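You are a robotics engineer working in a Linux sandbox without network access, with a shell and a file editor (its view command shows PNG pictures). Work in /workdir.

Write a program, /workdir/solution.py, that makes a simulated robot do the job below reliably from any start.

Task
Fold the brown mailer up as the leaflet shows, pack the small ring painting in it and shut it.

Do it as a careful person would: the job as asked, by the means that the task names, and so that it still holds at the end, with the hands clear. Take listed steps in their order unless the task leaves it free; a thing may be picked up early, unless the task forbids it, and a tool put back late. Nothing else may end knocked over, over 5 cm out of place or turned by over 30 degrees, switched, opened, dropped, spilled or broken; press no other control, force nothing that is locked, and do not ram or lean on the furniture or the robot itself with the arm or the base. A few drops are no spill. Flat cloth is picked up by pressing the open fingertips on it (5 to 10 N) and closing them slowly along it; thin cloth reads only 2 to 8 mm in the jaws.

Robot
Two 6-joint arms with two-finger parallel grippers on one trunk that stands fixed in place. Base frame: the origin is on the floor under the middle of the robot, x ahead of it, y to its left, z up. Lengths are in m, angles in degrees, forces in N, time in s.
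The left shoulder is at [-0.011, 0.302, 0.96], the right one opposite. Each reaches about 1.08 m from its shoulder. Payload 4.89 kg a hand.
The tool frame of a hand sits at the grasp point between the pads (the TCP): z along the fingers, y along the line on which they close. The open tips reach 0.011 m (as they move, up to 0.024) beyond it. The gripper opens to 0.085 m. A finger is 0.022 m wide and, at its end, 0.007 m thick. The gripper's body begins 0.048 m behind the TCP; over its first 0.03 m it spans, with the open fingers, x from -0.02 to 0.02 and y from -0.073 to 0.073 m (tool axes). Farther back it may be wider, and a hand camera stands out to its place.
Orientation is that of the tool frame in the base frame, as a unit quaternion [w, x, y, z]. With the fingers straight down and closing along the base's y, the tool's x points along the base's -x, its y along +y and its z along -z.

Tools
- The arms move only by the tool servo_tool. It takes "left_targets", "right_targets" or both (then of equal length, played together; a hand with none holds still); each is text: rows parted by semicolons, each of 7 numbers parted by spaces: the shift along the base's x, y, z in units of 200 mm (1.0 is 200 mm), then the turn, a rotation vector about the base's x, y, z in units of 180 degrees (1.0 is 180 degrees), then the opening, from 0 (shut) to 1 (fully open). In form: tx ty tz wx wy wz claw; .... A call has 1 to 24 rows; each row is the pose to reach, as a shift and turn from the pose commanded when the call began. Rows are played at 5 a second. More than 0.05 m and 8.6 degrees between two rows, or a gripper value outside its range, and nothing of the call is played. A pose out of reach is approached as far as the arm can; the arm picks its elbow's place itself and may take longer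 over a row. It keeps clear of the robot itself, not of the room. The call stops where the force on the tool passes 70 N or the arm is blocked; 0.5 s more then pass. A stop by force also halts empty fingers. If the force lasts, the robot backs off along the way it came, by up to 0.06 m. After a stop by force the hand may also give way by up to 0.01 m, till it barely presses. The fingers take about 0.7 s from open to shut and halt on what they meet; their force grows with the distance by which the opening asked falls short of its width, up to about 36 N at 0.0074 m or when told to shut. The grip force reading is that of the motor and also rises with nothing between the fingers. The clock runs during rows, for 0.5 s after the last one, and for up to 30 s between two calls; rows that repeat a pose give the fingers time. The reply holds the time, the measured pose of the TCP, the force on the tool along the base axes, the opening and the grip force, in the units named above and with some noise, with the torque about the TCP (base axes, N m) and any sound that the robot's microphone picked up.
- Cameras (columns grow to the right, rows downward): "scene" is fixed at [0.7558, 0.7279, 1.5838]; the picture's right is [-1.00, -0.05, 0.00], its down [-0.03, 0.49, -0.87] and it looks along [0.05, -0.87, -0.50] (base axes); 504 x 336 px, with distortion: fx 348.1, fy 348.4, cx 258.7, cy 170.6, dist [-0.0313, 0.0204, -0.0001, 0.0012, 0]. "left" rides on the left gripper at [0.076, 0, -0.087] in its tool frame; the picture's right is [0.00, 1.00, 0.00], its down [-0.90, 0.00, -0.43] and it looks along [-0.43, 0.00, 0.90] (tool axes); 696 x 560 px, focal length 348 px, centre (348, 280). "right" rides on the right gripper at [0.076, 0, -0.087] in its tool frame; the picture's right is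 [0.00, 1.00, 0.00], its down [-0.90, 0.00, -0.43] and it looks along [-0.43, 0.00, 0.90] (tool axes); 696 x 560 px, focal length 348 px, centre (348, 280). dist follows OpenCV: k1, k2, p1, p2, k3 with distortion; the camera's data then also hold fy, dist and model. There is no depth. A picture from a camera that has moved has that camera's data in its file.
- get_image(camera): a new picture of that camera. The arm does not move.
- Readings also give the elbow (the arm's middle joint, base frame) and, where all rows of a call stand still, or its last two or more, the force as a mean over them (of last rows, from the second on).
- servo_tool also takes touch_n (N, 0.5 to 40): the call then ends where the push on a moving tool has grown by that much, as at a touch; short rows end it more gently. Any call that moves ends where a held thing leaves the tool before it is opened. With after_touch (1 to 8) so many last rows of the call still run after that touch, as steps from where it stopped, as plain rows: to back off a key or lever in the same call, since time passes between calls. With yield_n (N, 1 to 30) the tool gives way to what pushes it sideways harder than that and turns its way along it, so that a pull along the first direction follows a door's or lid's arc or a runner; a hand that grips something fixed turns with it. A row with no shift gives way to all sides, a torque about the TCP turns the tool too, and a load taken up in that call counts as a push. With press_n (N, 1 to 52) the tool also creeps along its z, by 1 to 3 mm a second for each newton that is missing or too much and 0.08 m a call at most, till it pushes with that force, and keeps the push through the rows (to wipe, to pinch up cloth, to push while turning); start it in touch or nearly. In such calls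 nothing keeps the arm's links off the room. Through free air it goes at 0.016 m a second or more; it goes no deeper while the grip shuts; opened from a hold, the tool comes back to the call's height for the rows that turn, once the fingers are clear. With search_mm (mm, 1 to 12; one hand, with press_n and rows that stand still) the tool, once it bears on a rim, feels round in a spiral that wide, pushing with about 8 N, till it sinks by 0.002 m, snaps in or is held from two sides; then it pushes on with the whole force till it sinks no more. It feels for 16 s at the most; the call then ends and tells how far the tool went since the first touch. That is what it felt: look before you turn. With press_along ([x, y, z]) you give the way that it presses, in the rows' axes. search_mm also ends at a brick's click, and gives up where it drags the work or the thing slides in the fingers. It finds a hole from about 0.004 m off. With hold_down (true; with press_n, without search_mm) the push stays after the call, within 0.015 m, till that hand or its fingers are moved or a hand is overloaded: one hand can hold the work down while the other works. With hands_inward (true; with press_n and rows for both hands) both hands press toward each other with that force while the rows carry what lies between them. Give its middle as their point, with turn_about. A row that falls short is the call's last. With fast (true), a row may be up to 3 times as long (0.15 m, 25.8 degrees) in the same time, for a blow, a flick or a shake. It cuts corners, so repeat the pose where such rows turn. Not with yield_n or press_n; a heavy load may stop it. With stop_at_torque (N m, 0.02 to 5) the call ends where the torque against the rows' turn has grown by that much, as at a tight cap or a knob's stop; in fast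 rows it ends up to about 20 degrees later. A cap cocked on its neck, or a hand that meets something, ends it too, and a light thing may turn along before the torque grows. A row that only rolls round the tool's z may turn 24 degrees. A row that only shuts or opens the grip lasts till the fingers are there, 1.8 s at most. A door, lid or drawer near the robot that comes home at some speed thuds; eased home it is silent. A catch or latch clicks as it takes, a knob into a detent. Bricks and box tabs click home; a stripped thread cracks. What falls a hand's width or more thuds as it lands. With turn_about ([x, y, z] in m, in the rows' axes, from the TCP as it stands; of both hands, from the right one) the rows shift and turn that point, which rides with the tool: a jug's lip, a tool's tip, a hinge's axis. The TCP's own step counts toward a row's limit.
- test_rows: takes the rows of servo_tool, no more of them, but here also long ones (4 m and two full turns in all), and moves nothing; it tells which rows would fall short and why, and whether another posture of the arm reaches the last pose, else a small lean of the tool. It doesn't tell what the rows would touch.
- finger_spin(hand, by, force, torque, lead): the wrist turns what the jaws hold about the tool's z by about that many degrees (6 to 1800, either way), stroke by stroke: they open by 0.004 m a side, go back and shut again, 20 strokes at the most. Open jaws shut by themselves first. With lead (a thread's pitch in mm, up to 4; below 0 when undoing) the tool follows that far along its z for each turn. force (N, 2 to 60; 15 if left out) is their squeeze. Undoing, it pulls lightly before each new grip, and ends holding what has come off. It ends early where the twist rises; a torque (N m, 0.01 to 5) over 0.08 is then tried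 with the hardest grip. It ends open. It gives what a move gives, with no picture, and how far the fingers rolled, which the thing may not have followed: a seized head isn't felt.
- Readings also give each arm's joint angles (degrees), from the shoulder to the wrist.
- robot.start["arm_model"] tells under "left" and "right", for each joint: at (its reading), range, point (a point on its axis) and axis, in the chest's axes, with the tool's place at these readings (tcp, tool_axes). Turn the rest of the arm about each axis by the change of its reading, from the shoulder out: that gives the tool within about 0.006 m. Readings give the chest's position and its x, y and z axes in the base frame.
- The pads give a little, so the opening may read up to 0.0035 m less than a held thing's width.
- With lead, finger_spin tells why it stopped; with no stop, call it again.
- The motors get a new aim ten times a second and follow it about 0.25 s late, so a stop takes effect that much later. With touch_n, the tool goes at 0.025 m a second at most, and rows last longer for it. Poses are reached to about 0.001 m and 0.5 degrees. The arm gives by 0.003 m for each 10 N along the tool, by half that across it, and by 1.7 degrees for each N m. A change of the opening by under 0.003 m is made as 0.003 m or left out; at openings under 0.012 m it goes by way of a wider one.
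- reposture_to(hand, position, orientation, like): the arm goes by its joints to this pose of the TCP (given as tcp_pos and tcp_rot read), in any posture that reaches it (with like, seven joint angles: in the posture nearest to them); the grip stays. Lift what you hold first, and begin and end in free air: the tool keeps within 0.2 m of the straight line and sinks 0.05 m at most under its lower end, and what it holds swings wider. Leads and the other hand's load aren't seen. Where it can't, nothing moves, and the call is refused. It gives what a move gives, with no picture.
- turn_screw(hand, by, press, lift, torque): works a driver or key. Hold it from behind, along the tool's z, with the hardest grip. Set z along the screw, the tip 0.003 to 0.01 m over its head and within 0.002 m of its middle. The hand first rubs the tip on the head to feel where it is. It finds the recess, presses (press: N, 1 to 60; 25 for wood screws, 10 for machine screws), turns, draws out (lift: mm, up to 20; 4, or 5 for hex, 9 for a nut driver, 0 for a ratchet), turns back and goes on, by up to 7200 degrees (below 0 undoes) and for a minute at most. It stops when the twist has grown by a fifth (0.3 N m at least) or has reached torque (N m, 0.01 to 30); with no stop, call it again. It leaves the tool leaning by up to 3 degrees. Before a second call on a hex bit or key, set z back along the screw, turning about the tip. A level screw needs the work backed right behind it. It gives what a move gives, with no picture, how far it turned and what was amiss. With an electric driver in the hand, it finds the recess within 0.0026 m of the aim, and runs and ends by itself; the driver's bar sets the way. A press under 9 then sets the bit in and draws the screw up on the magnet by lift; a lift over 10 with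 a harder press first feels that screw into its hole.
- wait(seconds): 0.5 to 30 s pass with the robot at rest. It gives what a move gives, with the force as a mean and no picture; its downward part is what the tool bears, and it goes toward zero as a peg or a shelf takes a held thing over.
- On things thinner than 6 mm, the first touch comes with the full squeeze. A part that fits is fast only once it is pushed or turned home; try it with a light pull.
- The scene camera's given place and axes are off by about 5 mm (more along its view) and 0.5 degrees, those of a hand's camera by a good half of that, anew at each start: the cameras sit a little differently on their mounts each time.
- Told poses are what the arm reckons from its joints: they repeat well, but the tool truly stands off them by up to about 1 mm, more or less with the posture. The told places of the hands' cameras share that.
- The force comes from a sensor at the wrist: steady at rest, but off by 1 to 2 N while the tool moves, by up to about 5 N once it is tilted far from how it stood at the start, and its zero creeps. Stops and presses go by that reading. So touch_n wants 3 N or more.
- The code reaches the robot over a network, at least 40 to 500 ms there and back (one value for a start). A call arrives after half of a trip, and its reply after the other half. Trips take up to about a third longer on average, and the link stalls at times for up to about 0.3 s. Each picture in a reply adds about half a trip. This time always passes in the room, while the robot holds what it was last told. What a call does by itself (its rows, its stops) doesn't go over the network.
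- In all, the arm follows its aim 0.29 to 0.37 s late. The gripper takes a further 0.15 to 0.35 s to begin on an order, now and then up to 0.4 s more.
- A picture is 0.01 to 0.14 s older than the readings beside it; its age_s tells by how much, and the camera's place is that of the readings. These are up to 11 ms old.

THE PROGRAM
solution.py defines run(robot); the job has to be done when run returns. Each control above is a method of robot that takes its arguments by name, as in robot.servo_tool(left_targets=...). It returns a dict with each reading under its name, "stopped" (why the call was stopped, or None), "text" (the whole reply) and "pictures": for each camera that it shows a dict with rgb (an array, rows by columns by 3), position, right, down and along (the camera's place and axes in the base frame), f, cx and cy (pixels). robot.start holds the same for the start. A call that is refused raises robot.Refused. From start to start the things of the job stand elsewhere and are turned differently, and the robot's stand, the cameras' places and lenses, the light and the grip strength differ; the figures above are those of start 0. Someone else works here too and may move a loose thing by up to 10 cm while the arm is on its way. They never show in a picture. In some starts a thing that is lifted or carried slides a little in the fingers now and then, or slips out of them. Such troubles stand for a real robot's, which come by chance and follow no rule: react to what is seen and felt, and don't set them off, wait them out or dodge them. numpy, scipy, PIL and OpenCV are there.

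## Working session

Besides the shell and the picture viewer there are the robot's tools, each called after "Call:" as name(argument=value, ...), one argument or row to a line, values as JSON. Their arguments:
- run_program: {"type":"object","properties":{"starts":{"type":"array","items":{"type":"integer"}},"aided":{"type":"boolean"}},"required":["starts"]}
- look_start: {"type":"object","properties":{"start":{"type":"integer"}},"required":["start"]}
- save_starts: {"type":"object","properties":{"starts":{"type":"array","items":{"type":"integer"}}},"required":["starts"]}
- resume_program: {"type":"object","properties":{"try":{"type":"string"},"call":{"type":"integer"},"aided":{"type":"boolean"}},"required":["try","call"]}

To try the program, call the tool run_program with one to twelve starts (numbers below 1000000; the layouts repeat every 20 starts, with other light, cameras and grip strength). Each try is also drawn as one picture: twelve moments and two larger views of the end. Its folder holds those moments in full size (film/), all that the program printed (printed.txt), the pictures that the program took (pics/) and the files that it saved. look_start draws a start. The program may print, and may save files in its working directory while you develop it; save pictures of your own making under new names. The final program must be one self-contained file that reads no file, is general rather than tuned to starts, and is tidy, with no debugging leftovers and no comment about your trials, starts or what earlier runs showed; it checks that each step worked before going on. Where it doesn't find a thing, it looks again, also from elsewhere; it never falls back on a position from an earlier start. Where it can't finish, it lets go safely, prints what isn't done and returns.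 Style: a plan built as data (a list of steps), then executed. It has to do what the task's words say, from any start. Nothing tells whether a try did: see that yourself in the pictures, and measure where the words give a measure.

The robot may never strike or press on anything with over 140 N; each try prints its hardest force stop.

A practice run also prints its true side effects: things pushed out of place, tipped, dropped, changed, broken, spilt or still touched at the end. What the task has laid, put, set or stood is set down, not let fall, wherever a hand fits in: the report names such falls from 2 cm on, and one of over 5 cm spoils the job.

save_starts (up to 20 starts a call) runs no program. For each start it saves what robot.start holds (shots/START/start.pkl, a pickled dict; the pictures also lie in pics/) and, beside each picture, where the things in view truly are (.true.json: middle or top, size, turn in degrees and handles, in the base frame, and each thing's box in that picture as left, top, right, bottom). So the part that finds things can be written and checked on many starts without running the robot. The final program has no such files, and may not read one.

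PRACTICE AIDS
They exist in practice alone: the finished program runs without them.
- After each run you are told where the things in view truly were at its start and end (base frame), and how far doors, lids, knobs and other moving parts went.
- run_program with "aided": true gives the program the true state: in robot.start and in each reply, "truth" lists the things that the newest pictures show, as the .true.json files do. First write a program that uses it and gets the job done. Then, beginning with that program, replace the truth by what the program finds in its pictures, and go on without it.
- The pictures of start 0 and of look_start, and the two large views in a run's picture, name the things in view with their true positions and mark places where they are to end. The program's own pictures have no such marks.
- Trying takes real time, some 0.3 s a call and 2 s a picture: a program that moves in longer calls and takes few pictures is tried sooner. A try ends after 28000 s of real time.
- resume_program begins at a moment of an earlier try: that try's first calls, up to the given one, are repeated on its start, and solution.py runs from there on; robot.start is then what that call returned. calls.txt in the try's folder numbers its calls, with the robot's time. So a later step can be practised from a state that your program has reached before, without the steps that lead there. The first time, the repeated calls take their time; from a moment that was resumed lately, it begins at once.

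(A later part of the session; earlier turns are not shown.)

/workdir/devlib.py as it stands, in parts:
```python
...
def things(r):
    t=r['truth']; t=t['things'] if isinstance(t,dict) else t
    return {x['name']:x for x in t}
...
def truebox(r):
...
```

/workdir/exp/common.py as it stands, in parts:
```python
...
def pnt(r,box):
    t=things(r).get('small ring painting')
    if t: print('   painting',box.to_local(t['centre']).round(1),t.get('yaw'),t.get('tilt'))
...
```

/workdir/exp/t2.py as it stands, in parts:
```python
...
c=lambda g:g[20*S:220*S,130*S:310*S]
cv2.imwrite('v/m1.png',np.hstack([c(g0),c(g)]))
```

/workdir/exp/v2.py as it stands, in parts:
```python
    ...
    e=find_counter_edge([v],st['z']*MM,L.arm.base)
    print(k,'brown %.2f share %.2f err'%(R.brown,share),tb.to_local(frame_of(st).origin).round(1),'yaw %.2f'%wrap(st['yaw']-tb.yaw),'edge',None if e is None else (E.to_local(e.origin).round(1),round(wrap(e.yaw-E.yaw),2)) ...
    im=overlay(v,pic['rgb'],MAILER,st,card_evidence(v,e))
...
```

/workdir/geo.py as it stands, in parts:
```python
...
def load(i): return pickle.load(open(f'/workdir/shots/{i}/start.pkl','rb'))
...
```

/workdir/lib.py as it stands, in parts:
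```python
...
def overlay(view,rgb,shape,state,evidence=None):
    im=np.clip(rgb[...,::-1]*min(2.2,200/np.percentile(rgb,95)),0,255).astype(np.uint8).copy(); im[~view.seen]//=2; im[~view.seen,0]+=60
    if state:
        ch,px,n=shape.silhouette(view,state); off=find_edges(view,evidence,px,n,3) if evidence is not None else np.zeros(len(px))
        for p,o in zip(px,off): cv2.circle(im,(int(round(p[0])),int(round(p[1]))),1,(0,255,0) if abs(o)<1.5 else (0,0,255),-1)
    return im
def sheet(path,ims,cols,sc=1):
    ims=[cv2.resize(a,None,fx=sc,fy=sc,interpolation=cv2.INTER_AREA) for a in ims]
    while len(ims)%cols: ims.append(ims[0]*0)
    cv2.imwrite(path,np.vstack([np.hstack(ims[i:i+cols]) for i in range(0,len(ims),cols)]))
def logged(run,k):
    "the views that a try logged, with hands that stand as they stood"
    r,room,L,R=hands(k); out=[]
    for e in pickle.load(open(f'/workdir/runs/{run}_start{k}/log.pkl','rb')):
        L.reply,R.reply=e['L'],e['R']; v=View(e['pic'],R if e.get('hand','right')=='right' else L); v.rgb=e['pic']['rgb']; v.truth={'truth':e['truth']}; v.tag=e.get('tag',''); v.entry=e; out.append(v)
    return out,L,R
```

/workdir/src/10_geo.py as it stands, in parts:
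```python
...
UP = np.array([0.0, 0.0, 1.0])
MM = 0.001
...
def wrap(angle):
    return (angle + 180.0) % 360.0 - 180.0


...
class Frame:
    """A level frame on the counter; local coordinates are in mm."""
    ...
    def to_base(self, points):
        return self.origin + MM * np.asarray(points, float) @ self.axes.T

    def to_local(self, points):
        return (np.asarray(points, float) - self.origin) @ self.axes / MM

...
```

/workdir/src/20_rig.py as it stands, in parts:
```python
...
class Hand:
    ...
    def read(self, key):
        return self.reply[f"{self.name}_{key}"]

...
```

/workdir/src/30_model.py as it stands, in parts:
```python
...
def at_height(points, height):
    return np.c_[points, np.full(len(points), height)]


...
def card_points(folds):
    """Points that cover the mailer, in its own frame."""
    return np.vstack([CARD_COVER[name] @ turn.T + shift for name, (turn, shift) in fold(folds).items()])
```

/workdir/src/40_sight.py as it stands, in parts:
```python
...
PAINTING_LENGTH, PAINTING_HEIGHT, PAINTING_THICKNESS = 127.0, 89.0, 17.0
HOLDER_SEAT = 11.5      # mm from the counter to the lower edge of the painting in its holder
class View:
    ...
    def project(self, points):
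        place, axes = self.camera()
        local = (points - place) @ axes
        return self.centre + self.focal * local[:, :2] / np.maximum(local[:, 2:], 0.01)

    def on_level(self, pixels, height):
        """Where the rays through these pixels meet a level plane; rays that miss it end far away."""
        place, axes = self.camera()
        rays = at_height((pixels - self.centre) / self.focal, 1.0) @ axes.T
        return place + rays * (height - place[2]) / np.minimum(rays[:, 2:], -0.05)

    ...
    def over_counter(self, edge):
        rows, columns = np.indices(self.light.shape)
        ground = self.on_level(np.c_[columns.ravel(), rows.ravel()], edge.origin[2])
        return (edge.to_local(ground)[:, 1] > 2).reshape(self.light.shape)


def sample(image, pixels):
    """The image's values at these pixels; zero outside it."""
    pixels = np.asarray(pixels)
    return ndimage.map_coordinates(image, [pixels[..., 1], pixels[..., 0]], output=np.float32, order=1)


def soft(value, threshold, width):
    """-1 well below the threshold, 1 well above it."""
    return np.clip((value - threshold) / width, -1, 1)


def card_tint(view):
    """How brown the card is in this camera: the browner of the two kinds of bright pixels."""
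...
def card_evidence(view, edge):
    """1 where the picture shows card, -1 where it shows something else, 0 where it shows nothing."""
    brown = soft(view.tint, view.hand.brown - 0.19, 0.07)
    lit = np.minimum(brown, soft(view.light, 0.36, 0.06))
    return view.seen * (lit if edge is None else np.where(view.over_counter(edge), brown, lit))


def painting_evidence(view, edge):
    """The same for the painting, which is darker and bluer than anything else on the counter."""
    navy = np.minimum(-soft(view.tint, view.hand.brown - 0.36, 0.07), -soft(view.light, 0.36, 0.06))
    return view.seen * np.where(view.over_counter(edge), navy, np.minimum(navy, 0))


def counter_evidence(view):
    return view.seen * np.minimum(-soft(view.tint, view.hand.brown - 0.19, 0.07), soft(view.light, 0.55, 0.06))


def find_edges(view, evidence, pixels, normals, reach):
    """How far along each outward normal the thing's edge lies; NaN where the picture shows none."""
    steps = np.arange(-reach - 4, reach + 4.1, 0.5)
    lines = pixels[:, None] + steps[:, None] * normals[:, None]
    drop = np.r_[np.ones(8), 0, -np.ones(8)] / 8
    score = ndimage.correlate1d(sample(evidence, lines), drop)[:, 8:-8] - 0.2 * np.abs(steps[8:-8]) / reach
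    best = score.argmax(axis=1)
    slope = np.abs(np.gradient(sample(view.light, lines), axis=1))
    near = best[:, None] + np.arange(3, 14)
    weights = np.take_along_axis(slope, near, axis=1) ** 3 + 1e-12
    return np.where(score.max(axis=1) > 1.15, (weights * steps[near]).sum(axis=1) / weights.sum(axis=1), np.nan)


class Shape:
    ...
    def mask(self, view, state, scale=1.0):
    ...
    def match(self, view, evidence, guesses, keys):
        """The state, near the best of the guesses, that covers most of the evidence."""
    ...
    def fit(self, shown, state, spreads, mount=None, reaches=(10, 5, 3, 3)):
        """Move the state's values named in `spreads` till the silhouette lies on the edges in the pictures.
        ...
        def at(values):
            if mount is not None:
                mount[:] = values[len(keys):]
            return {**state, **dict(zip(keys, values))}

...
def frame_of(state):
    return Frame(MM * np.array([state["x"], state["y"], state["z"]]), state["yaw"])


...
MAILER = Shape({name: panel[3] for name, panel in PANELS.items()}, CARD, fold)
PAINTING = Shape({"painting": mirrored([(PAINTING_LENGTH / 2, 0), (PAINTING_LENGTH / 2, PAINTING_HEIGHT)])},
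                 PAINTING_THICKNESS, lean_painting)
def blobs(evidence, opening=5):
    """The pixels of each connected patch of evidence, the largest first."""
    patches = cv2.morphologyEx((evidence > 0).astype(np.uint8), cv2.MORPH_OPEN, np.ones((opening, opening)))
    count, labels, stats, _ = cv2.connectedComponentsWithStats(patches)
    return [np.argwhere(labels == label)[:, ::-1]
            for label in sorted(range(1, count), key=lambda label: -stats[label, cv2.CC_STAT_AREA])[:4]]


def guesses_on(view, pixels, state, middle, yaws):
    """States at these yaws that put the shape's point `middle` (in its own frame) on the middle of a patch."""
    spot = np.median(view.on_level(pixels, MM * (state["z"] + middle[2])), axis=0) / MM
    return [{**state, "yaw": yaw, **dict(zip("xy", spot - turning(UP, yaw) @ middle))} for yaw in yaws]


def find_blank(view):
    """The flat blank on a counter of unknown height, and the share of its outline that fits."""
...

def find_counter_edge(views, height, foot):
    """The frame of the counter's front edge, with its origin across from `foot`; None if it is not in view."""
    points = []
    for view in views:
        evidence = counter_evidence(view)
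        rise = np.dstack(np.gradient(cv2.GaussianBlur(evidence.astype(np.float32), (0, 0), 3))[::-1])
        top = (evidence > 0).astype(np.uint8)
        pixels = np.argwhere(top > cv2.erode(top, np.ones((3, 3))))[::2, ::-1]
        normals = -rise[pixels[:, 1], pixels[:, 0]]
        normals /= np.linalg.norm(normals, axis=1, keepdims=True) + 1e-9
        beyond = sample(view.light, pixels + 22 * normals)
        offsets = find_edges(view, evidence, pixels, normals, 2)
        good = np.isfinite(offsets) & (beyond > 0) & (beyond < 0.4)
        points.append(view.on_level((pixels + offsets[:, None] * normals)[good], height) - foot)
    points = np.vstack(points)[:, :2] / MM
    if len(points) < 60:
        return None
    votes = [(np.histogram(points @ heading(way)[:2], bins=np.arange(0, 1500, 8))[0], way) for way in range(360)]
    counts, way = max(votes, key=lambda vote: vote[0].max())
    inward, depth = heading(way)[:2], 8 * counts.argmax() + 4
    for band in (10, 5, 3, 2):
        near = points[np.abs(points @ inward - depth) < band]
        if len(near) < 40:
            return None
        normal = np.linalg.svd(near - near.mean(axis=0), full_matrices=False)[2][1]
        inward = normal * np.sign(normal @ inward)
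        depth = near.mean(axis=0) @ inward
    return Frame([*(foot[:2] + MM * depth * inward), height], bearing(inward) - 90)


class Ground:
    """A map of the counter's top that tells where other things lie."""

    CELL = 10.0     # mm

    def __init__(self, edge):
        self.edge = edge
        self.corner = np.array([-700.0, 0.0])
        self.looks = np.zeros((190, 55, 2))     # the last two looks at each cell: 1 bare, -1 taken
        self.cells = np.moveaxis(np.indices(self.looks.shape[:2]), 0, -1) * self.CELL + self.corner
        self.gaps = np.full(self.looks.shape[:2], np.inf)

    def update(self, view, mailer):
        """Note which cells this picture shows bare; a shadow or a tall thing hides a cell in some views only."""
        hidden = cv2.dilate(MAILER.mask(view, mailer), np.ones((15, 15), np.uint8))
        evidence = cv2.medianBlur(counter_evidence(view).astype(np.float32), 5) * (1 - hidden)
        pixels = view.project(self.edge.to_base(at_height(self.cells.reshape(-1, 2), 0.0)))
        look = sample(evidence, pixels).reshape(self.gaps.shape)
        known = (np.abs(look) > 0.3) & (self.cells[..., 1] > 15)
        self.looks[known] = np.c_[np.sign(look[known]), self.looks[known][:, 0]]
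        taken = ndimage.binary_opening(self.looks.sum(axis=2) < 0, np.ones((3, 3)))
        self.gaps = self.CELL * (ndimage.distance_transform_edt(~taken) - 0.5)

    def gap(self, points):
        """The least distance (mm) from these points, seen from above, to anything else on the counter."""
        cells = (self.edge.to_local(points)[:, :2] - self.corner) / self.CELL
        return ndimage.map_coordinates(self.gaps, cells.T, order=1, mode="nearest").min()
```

View /workdir/v/m.png

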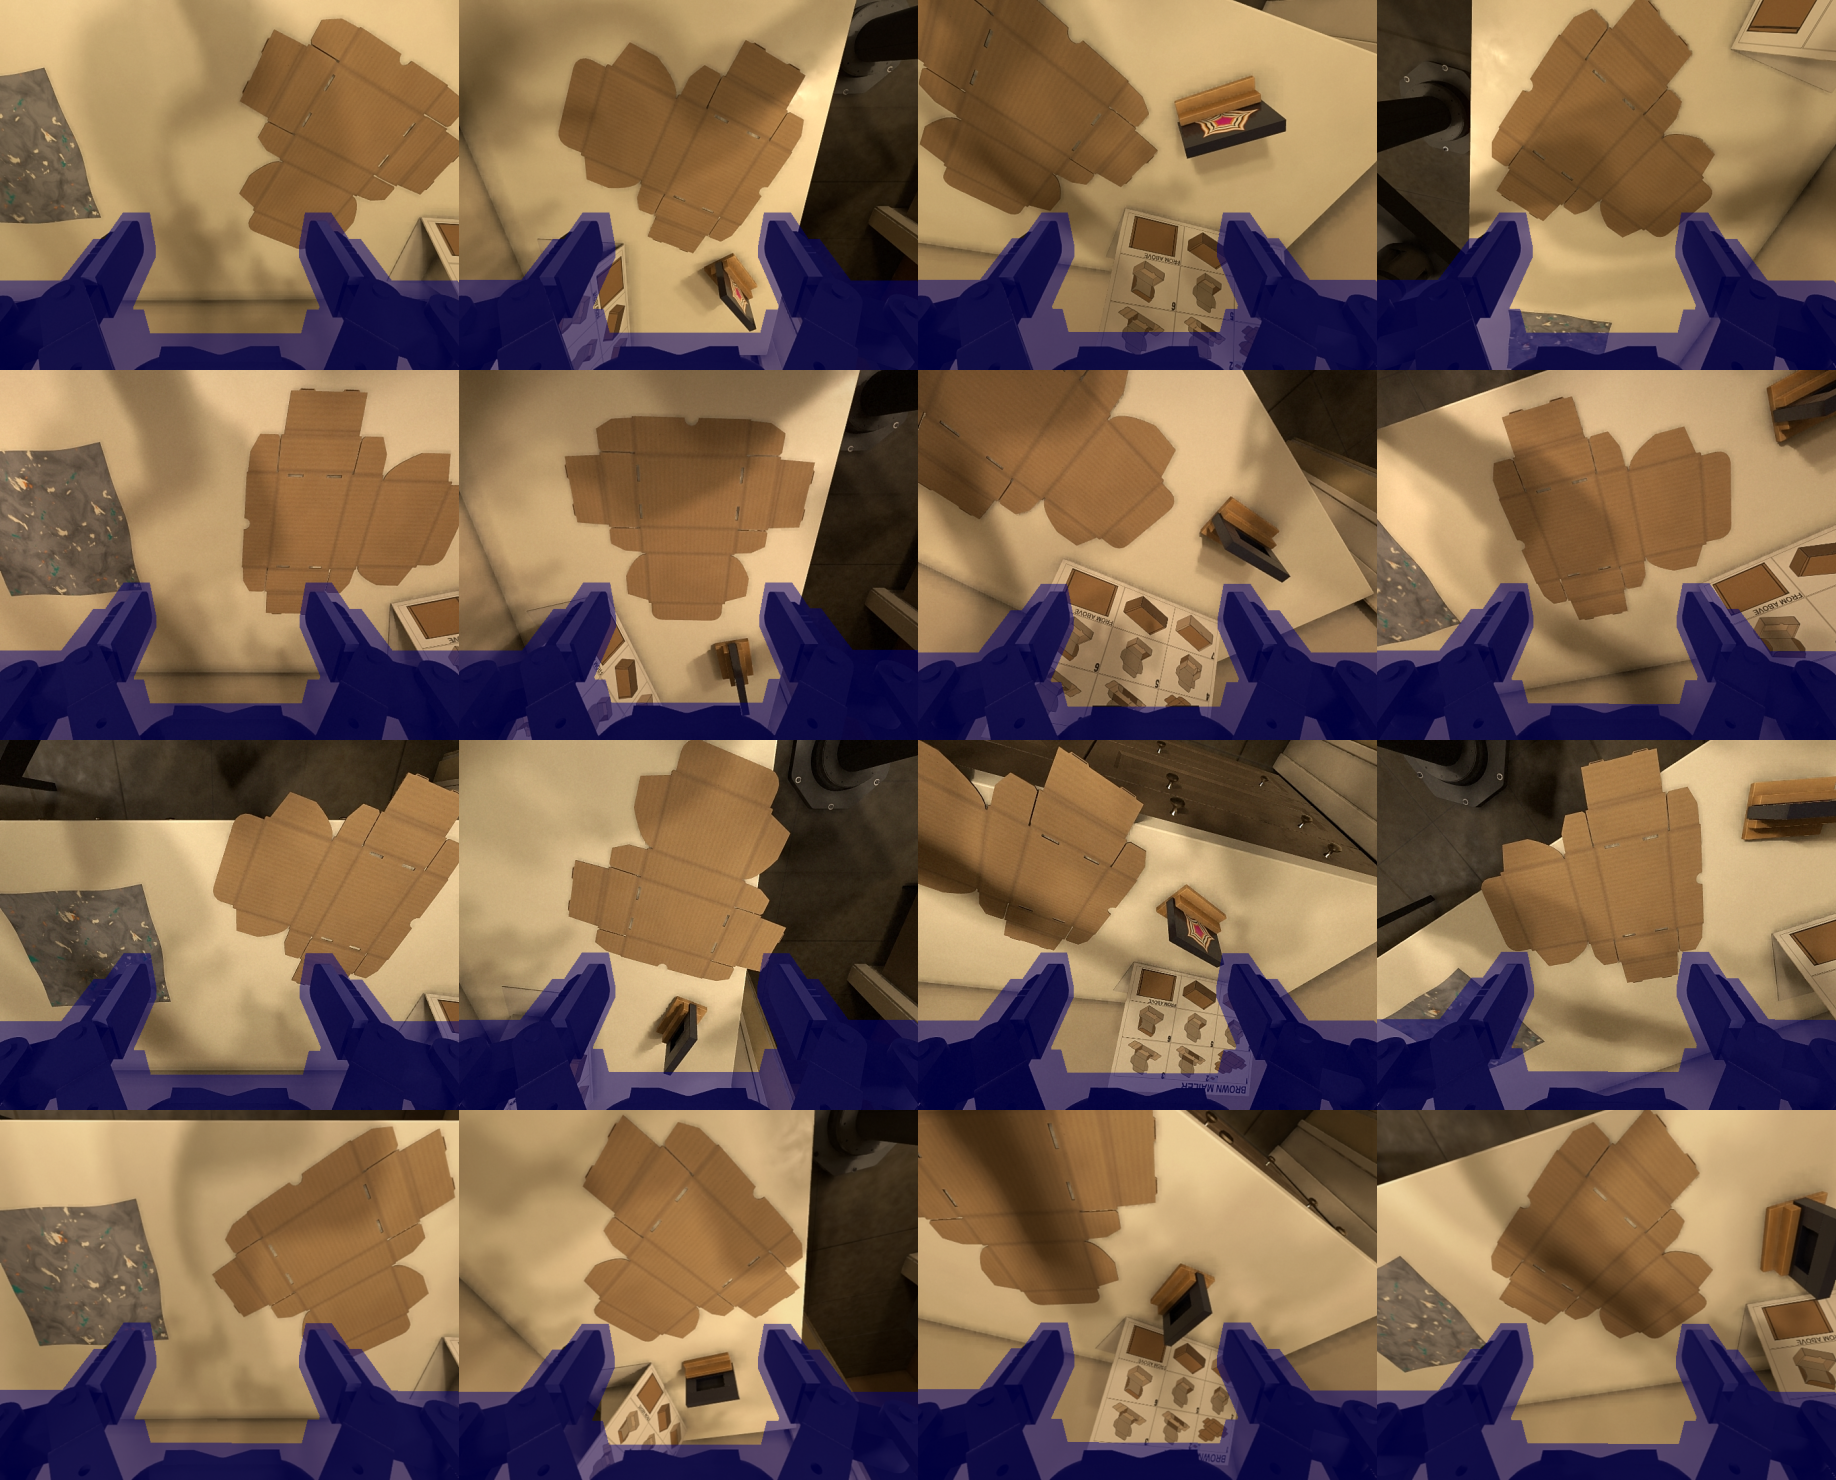

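```bash
cd /workdir && python3 - <<'EOF'
p='src/40_sight.py'; s=open(p).read()
old=s[s.index("def painting_evidence"):s.index("def counter_evidence")]
new='''def painting_evidence(view, edge):
    """The same for the painting, which is darker and bluer than anything else. Wood and card may hide it."""
    navy = np.minimum(-soft(view.tint, view.hand.brown - 0.42, 0.07), -soft(view.light, 0.36, 0.06))
    unclear = (view.tint > view.hand.brown - 0.15) | ~view.over_counter(edge)
    return view.seen * np.where(unclear, np.maximum(navy, 0), navy)


'''
s=s.replace(old,new)
old=s[s.index("def find_counter_edge"):]
new='''def find_painting(views, edge):
    """The painting standing in its holder, and the share of its outline that fits."""
    shown = [(view, painting_evidence(view, edge)) for view in views]
    standing = {"z": edge.origin[2] / MM + HOLDER_SEAT, "lean": 90.0}
    found = [(None, 0.0)]
    for view, evidence in shown:
        for pixels in blobs(evidence * view.over_counter(edge)):
            if 300 < len(pixels) < 60000:
                guesses = guesses_on(view, pixels, standing, UP * PAINTING_HEIGHT / 2, range(0, 180, 15))
                state = PAINTING.match(view, evidence, guesses, ("x", "y", "yaw"))
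                found.append(PAINTING.fit(shown, state, dict(x=20, y=20, yaw=15, lean=1.5)))
    return max(found, key=lambda pair: pair[1])


'''+old
s=s[:s.index("def find_counter_edge")]+new
open(p,'w').write(s)
EOF
cat > exp/v6.py <<'EOF'
from lib import *
import sys
ims=[]; maps=[]; run=sys.argv[1]
for k in [int(a) for a in sys.argv[2:]]:
    V,L,R=logged(run,k); R.brown=card_tint(V[0]); st,_=find_blank(V[0]); t=time.time()
    E=find_counter_edge(V[:1],st['z']*MM,L.arm.base); tb=truebox(V[2].truth)
    shown=[(v,card_evidence(v,E)) for v in V]
    s1,sh1=MAILER.fit(shown,st,dict(x=20,y=20,z=20,yaw=5),R.mount)
    s2,sh2=MAILER.fit(shown,{**s1,'z':911.0},dict(x=20,y=20,yaw=5),R.mount)
    e=lambda s: '%s %.2f'%(tb.to_local(frame_of(s).origin).round(1),wrap(s['yaw']-tb.yaw))
    Es=[find_counter_edge([v],0.911,L.arm.base) for v in V]
    E=find_counter_edge([v for v in V if E.to_local(v.told_place)[1]>20],0.911,L.arm.base)
    print(k,'free',e(s1),'| felt',e(s2),'share %.2f'%sh2,R.mount.round(2),'edge',[None if x is None else (round(-x.to_local(E.at(50,0))[1],1),round(wrap(x.yaw-E.yaw),1),int(E.to_local(v.told_place)[1])) for x,v in zip(Es,V)].__repr__().replace('np.float64',''),round(E.yaw,2))
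    p,sh=find_painting(V[1:],E); T=things(V[3].truth)['small ring painting']
    print('    painting share %.2f'%sh,(frame_of(p).origin[:2]/MM-np.array(T['centre'][:2])*1000).round(1),round(wrap(2*(p['yaw']-T['yaw']))/2,1),round(p['lean'],1),'%.1fs'%(time.time()-t))
    ev=painting_evidence(V[3],E); im=overlay(V[3],V[3].rgb,PAINTING,p,ev); c=V[3].project(frame_of(p).at(0,0,45)[None])[0].astype(int); crop=lambda a: cv2.getRectSubPix(a,(240,240),(float(c[0]),float(c[1])))
    ims+=[crop(im),crop(np.dstack([(127+127*ev).astype(np.uint8)]*3))]
    G=Ground(E)
    for v in V: G.update(v,s2)
    m=np.dstack([(127+60*G.looks.sum(2)).astype(np.uint8)]*3); m[G.gaps<0]=(0,0,255)
    q=((E.to_local(frame_of(s2).to_base(card_points({})))[:,:2]-G.corner)/10).astype(int); q=q[(q[:,1]>=0)&(q[:,1]<55)]; m[q[:,0],q[:,1]]=(0,200,0)
    maps.append(cv2.resize(m.transpose(1,0,2)[::-1],None,fx=3,fy=3,interpolation=0))
    pickle.dump(dict(E=(E.origin,E.yaw),looks=G.looks,gaps=G.gaps,box=s2,painting=p),open(f'shots/{k%20}/survey.pkl','wb'))
sheet('v/m.png',ims,6); sheet('v/m1.png',maps,3)
EOF
./py exp/v6.py 060 0 1 2 3 4 5 6 7 8 9
```

```text
0 free [ 0.5 -0.2 -0.8] 0.03 | felt [ 0.5 -0.2  0. ] 0.04 share 0.92 [-2.07  2.16  1.39  0.02  0.07 -0.2 ] edge [((-6.3), (-0.0), -81), ((0.0), (-0.0), 60), ((0.1), (0.1), 193), ((-0.2), (-0.0), 41), ((-0.1), (-0.0), 65)] -134.9
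    painting share 0.44 [5.6 0.9] 0.1 86.3 2.0s
1 free [-0.6 -0.3 -0.2] 0.31 | felt [-0.6 -0.3  0. ] 0.31 share 0.95 [ 0.47  1.49  3.65 -0.16  0.21  0.24] edge [((-0.9), (0.2), 66), None, ((-0.2), (0.1), 240), ((344.0), (33.8), 31), ((0.4), (0.0), 207)] -134.9
    painting share 0.35 [0.3 1.1] -0.2 89.3 1.8s
2 free [ 0.5 -0.4 -1. ] -0.11 | felt [ 0.5 -0.4  0. ] -0.09 share 0.93 [-1.54 -0.4  -0.1   0.03 -0.09 -0.04] edge [((-6.0), (-0.0), -70), None, ((-0.0), (0.0), 220), ((0.3), (0.1), 33), ((0.2), (-0.1), 127)] -134.93
    painting share 0.18 [-47.    6.5] 0.4 90.5 1.5s
3 free [-0.7  0.4  2.5] -0.11 | felt [-0.7  0.5  0. ] -0.16 share 0.92 [-2.16 -1.38  4.89 -0.23 -0.11 -0.42] edge [((-0.7), (0.0), -2), ((-0.3), (0.0), 43), ((-0.1), (0.0), 176), ((-2.0), (0.3), -36), ((0.2), (0.0), 180)] -134.95
    painting share 0.42 [1.7 4.6] -0.2 87.2 1.0s
4 free [ 0.   0.2 -2.2] -0.11 | felt [-0.   0.2  0. ] -0.09 share 0.94 [-0.65  0.16 -2.72 -0.14  0.11 -0.17] edge [((-0.3), (0.0), 103), None, ((0.3), (0.0), 243), ((0.2), (0.1), 90), ((0.1), (0.0), 115)] -134.9
    painting share 0.32 [ 64.9 108.2] 1.4 90.9 2.1s
5 free [ 0.3 -0.1 -1.7] -0.08 | felt [ 0.4 -0.1  0. ] -0.07 share 0.95 [-0.8   1.18 -4.46 -0.06  0.08 -0.07] edge [((-0.4), (0.1), 32), None, ((-0.1), (-0.0), 232), ((0.0), (-0.0), 79), ((0.3), (0.0), 117)] -134.95
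    painting share 0.33 [ 3.1 -0.4] 0.1 88.2 3.0s
6 free [-0.5  1.1  1. ] 0.30 | felt [-0.4  1.1  0. ] 0.27 share 0.94 [-1.27  0.71  3.9   0.09 -0.22 -0.41] edge [((-5.2), (-0.0), -70), ((539.4), (-87.1), 101), ((0.2), (0.1), 234), ((268.4), (6.0), -41), ((-0.2), (-0.0), 28)] -134.96
    painting share 0.24 [3.4 7.7] -0.0 92.2 3.0s
7 free [ 1.5  1.7 -0.6] -0.13 | felt [1.5 1.6 0. ] -0.12 share 0.92 [-0.84  0.07  6.17  0.04  0.03  0.13] edge [((-6.0), (0.0), -70), None, ((0.0), (-0.1), 250), ((365.4), (113.3), 97), ((0.1), (0.0), 122)] -135.06
    painting share 0.05 [-14.1  18.3] -52.6 89.8 1.6s
8 free [0.8 1.1 0.1] -0.28 | felt [0.7 1.1 0. ] -0.29 share 0.94 [-1.18 -1.67  1.66 -0.22 -0.21  0.01] edge [((-1.9), (-0.0), -17), ((-1.6), (-0.0), -8), ((-0.0), (0.0), 124), ((-16.5), (0.0), -155), ((-0.9), (-0.0), 9)] -134.96
    painting share 0.21 [0.2 0.5] -0.5 89.5 1.4s
9 free [ 0.6 -0.9 -0.3] -0.26 | felt [ 0.6 -0.9  0. ] -0.25 share 0.93 [0.39 1.86 0.95 0.01 0.29 0.23] edge [((-17.7), (0.1), -186), None, ((-0.5), (0.1), 160), ((-4.4), (0.1), -34), ((-0.6), (0.0), 6)] -90.12
    painting share 0.19 [ 1.8 14.4] 8.2 96.1 1.6s
```

View /workdir/v/m.png

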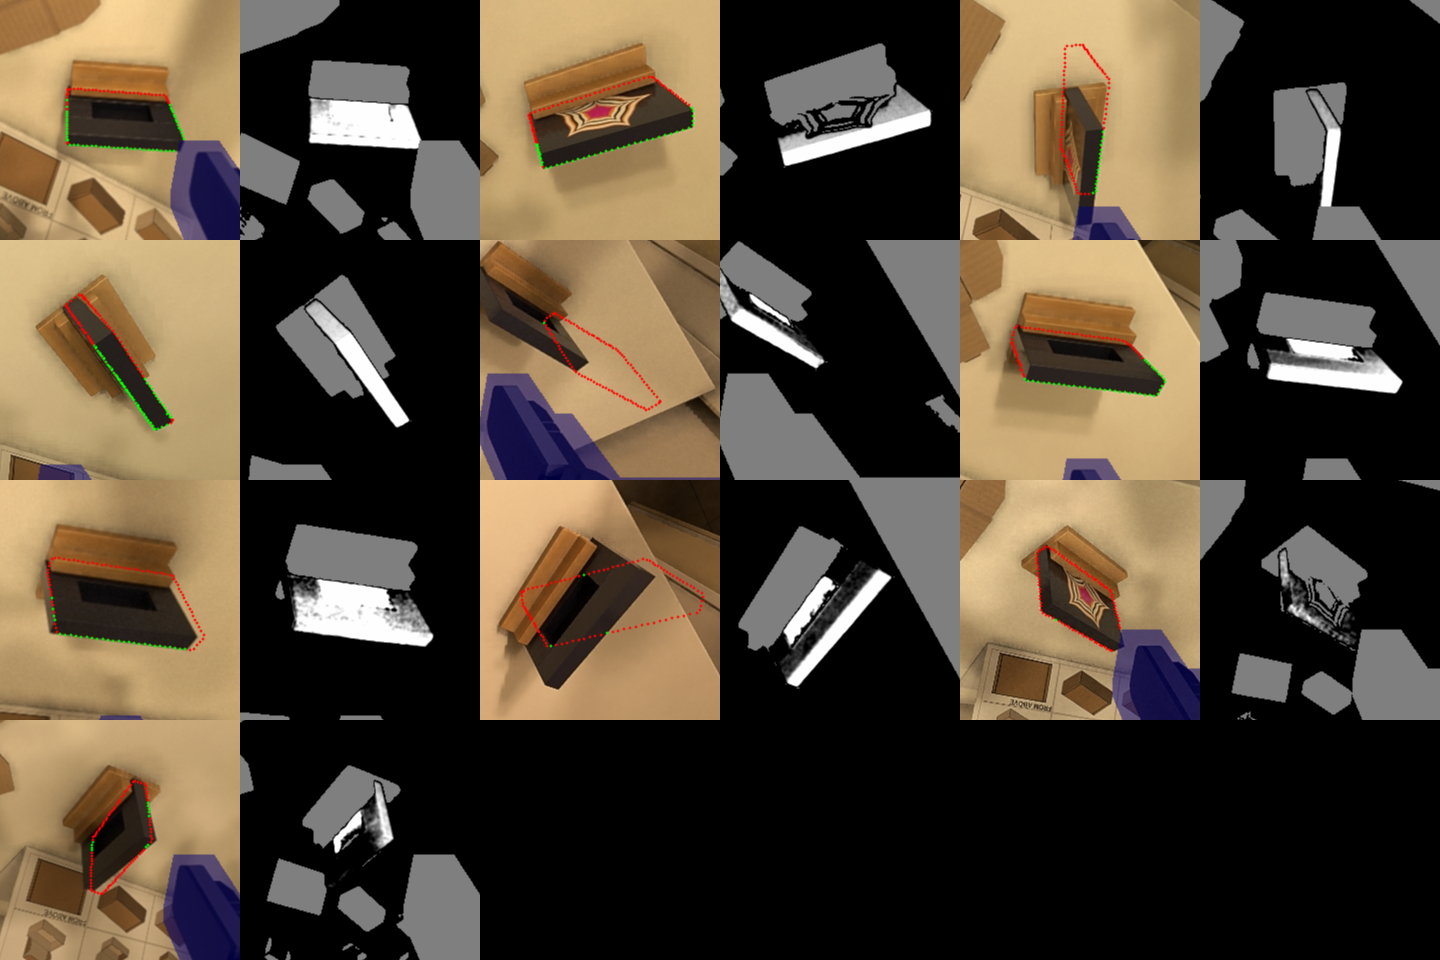

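View /workdir/v/m1.png

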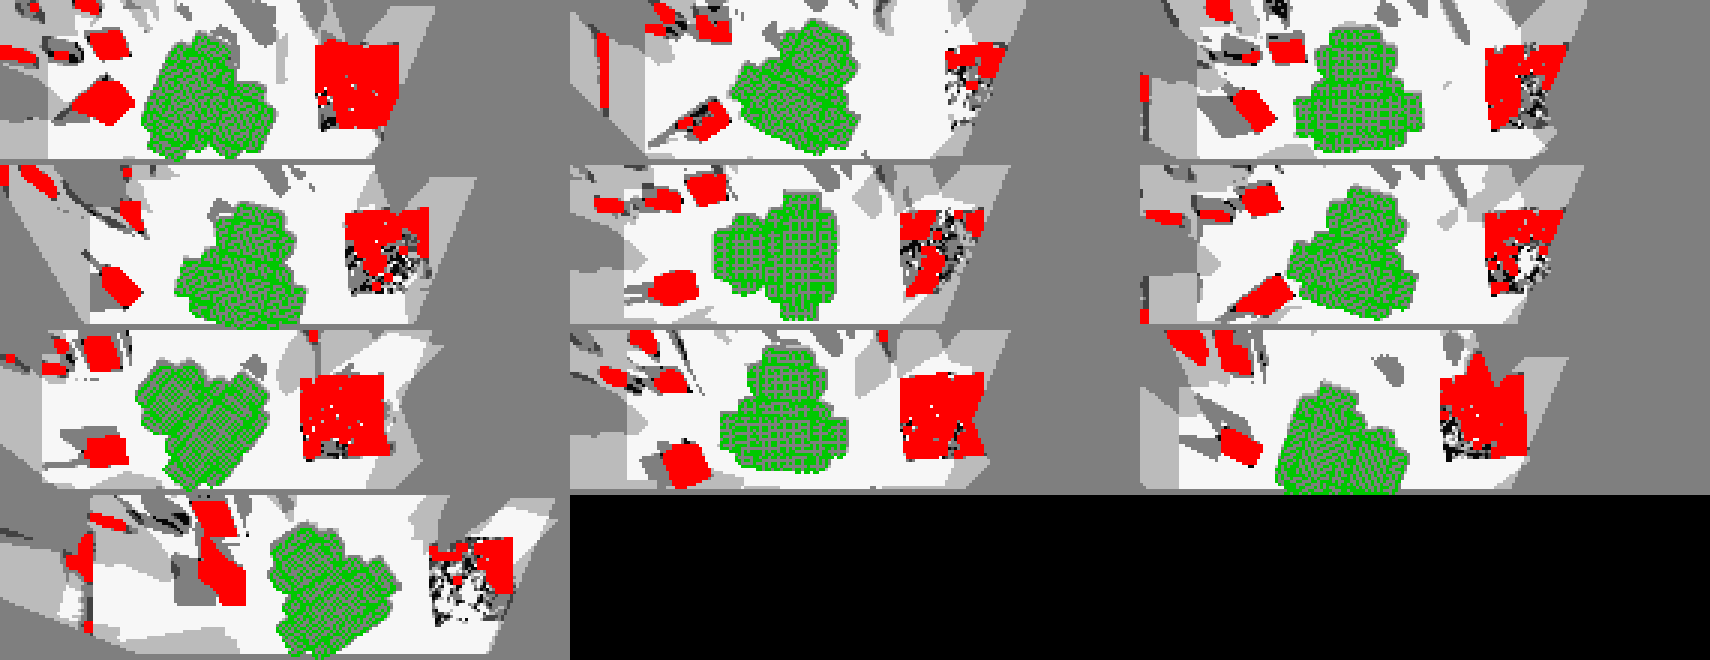

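```bash
cd /workdir && cat > exp/v7.py <<'EOF'
from lib import *
q=lambda a:'%.2f..%.2f..%.2f'%tuple(np.percentile(a,[5,50,95])) if len(a) else '-'
for k in range(10):
    V,L,R=logged('060',k); R.brown=card_tint(V[0]); S=pickle.load(open(f'shots/{k}/survey.pkl','rb')); E=Frame(*S['E']); v=V[3]
    T=things(v.truth)['small ring painting']; p=dict(x=T['centre'][0]*1000,y=T['centre'][1]*1000,z=922.5,yaw=T['yaw'],lean=90)
    m=(cv2.erode(PAINTING.mask(v,p),np.ones((7,7)))>0)&v.seen&(v.light<0.4)
    ring=(cv2.dilate(PAINTING.mask(v,p),np.ones((61,61)))>0)&v.seen&(v.tint>R.brown-0.15)&(PAINTING.mask(v,p)==0)
    print(k,'brown %.2f'%R.brown,'paint t',q(v.tint[m]-R.brown),'l',q(v.light[m]),'| wood t',q(v.tint[ring]-R.brown),'l',q(v.light[ring]),end=' ')
    v=V[1]; c=things(v.truth).get('grey wiping cloth')
    g=E.to_local(v.on_level(np.indices(v.light.shape).reshape(2,-1).T[:,::-1],0.911)).reshape(560,696,3)
    if c:
        cu=E.to_local(c['centre']); m=(np.abs(g[...,:2]-cu[:2]).max(2)<120)&v.seen
        b=(g[...,1]>20)&(g[...,1]<450)&(g[...,0]<cu[0]-160)&(cv2.dilate(MAILER.mask(v,S['box']),np.ones((15,15)))==0)&v.seen
        print('| cloth t',q(v.tint[m]-R.brown),'l',q(v.light[m]),'| bare t',q(v.tint[b]-R.brown),'l',q(v.light[b]))
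    else: print()
EOF
./py exp/v7.py
```

```text
0 brown 0.87 paint t -0.72..-0.53..-0.04 l 0.10..0.23..0.30 | wood t -0.01..0.28..0.41 l 0.53..0.61..0.71 
1 brown 0.92 paint t -0.62..-0.46..0.08 l 0.18..0.23..0.35 | wood t 0.03..0.17..0.42 l 0.47..0.58..0.71 
2 brown 0.85 paint t -0.57..-0.42..0.37 l 0.19..0.30..0.38 | wood t -0.08..0.18..0.34 l 0.43..0.55..0.66 
3 brown 0.84 paint t -0.64..-0.48..0.19 l 0.18..0.19..0.33 | wood t -0.05..0.18..0.35 l 0.36..0.53..0.63 | cloth t -0.52..-0.49..-0.42 l 0.41..0.51..0.62 | bare t -0.38..-0.36..-0.30 l 0.72..0.90..1.03
4 brown 0.88 paint t -0.64..-0.44..-0.01 l 0.07..0.22..0.38 | wood t -0.09..0.28..0.38 l 0.29..0.41..0.59 
5 brown 0.89 paint t -0.72..-0.48..0.07 l 0.10..0.22..0.31 | wood t -0.05..0.26..0.36 l 0.43..0.57..0.66 
6 brown 0.88 paint t -0.75..-0.50..0.27 l 0.07..0.20..0.27 | wood t 0.16..0.34..0.49 l 0.36..0.46..0.60 | cloth t -0.50..-0.47..-0.40 l 0.34..0.40..0.51 | bare t -0.43..-0.39..-0.34 l 0.76..0.91..1.03
7 brown 0.92 paint t -0.67..-0.38..0.22 l 0.03..0.22..0.25 | wood t -0.07..0.26..0.59 l 0.35..0.45..0.61 
8 brown 0.82 paint t -0.45..-0.36..0.17 l 0.17..0.27..0.32 | wood t -0.02..0.20..0.50 l 0.35..0.54..0.69 
9 brown 0.89 paint t -0.63..-0.34..0.32 l 0.03..0.19..0.28 | wood t -0.02..0.26..0.49 l 0.29..0.36..0.54 | cloth t -0.53..-0.51..-0.46 l 0.42..0.53..0.63 | bare t -0.42..-0.37..-0.31 l 0.68..0.81..1.00
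```

```bash
cd /workdir && python3 - <<'EOF'
p='src/40_sight.py'; s=open(p).read()
old=s[s.index("def painting_evidence"):s.index("def find_edges")]
new='''def painting_evidence(view, edge):
    """The same for the painting, the darkest thing on the counter. Its wooden holder hides part of it."""
    dark = -soft(view.light, 0.37, 0.05)
    return view.seen * np.where(view.over_counter(edge), dark, np.minimum(dark, 0)) * (view.tint < view.hand.brown - 0.1)


def counter_evidence(view):
    """The same for the counter's pale top."""
    return view.seen * np.minimum(-soft(view.tint, view.hand.brown - 0.19, 0.07), soft(view.light, 0.62, 0.06))


'''
s=s.replace(old,new)
s=s.replace('''def find_counter_edge(views, height, foot):
    """The frame of the counter's front edge, with its origin across from `foot`; None if it is not in view."""''','''def find_counter_edge(views, height, foot, rough=None):
    """The frame of the counter's front edge (near a `rough` one), its origin across from `foot`; or None."""''')
s=s.replace('''        points.append(view.on_level((pixels + offsets[:, None] * normals)[good], height) - foot)
    points = np.vstack(points)[:, :2] / MM
    if len(points) < 60:
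''','''        points += list(view.on_level((pixels + offsets[:, None] * normals)[good], height))
    points = np.array([(p - foot)[:2] / MM for p in points if rough is None or abs(rough.to_local(p)[1]) < 50])
    if len(points) < 60:
''')
s=s[:s.index("class Ground")]+'''class Ground:
    """A map of the counter's top that tells where other things lie."""

    CELL = 10.0     # mm
    CORNER = np.array([-700.0, 0.0])

    def __init__(self, edge, views, blank):
        """A shadow or a tall thing hides a cell in some views only, so the views vote."""
        self.edge = edge
        cells = np.moveaxis(np.indices((190, 55)), 0, -1) * self.CELL + self.CORNER
        places = edge.to_base(at_height(cells.reshape(-1, 2), 0.0))
        votes = np.zeros(len(places))
        for view in views:
            free = 1 - cv2.dilate(MAILER.mask(view, blank), np.ones((15, 15), np.uint8))
            votes += sample(cv2.blur(counter_evidence(view), (7, 7)) * free, view.project(places))
        taken = (votes.reshape(cells.shape[:2]) < -0.1) & (cells[..., 1] > 15)
        self.gaps = self.CELL * (ndimage.distance_transform_edt(~ndimage.binary_opening(taken, np.ones((3, 3)))) - 0.5)

    def gap(self, points):
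        """The least distance (mm) from these points, seen from above, to anything else on the counter."""
        cells = (self.edge.to_local(points)[:, :2] - self.CORNER) / self.CELL
        return ndimage.map_coordinates(self.gaps, cells.T, order=1, mode="nearest").min()
'''
open(p,'w').write(s)
p='exp/v6.py'; s=open(p).read()
s=s.replace("""    G=Ground(E)
    for v in V: G.update(v,s2)
    m=np.dstack([(127+60*G.looks.sum(2)).astype(np.uint8)]*3)""","""    G=Ground(E,V,s2)
    m=np.dstack([np.clip(127+G.gaps,0,255).astype(np.uint8)]*3)""").replace("G.corner","G.CORNER").replace("looks=G.looks,","").replace("0.911,L.arm.base) for v in V]","0.911,L.arm.base,E) for v in V]").replace(">20],0.911,L.arm.base)",">20],0.911,L.arm.base,E)").replace(""",R.mount.round(2),'edge',[None if x is None else (round(-x.to_local(E.at(50,0))[1],1),round(wrap(x.yaw-E.yaw),1),int(E.to_local(v.told_place)[1])) for x,v in zip(Es,V)].__repr__().replace('np.float64',''),round(E.yaw,2))""",",round(E.yaw,2),end='')").replace("sheet('v/m.png',ims,6); sheet('v/m1.png',maps,3)","sheet('v/m.png',ims[::2],5); sheet('v/m1.png',maps,3,0.75)")
open(p,'w').write(s)
EOF
./py exp/v6.py 060 0 1 2 3 4 5 6 7 8 9
```

```text
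0 free [ 0.5 -0.2 -0.8] 0.03 | felt [ 0.5 -0.2  0. ] 0.04 share 0.92 -134.91    painting share 0.52 [3.5 1.5] 0.1 88.1 2.3s
1 free [-0.6 -0.3 -0.2] 0.31 | felt [-0.6 -0.3  0. ] 0.31 share 0.95 -134.91    painting share 0.57 [-0.   1.1] -0.2 89.6 4.3s
2 free [ 0.5 -0.4 -1. ] -0.11 | felt [ 0.5 -0.4  0. ] -0.09 share 0.93 -134.93    painting share 0.38 [-0.2  0.8] 0.6 90.6 2.2s
3 free [-0.7  0.4  2.5] -0.11 | felt [-0.7  0.5  0. ] -0.16 share 0.92 -134.95    painting share 0.34 [2.1 8.5] 0.1 95.5 1.9s
4 free [ 0.   0.2 -2.2] -0.11 | felt [-0.   0.2  0. ] -0.09 share 0.94 -134.9    painting share 0.30 [-0.6 -1.1] -0.4 89.9 1.6s
5 free [ 0.3 -0.1 -1.7] -0.08 | felt [ 0.4 -0.1  0. ] -0.07 share 0.95 -134.95    painting share 0.52 [  13.7 -883.2] -37.4 90.0 1.8s
6 free [-0.5  1.1  1. ] 0.30 | felt [-0.4  1.1  0. ] 0.27 share 0.94 -134.96    painting share 0.36 [1.8 0.1] 0.0 89.8 1.8s
7 free [ 1.5  1.7 -0.6] -0.13 | felt [1.5 1.6 0. ] -0.12 share 0.92 -135.06    painting share 0.50 [ 0.7 -1.3] -0.5 89.7 1.8sTraceback (most recent call last):
  File "/workdir/exp/v6.py", line 13, in <module>
    print(k,'free',e(s1),'| felt',e(s2),'share %.2f'%sh2,round(E.yaw,2),end='')
                                                               ^^^^^
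AttributeError: 'NoneType' object has no attribute 'yaw'
```

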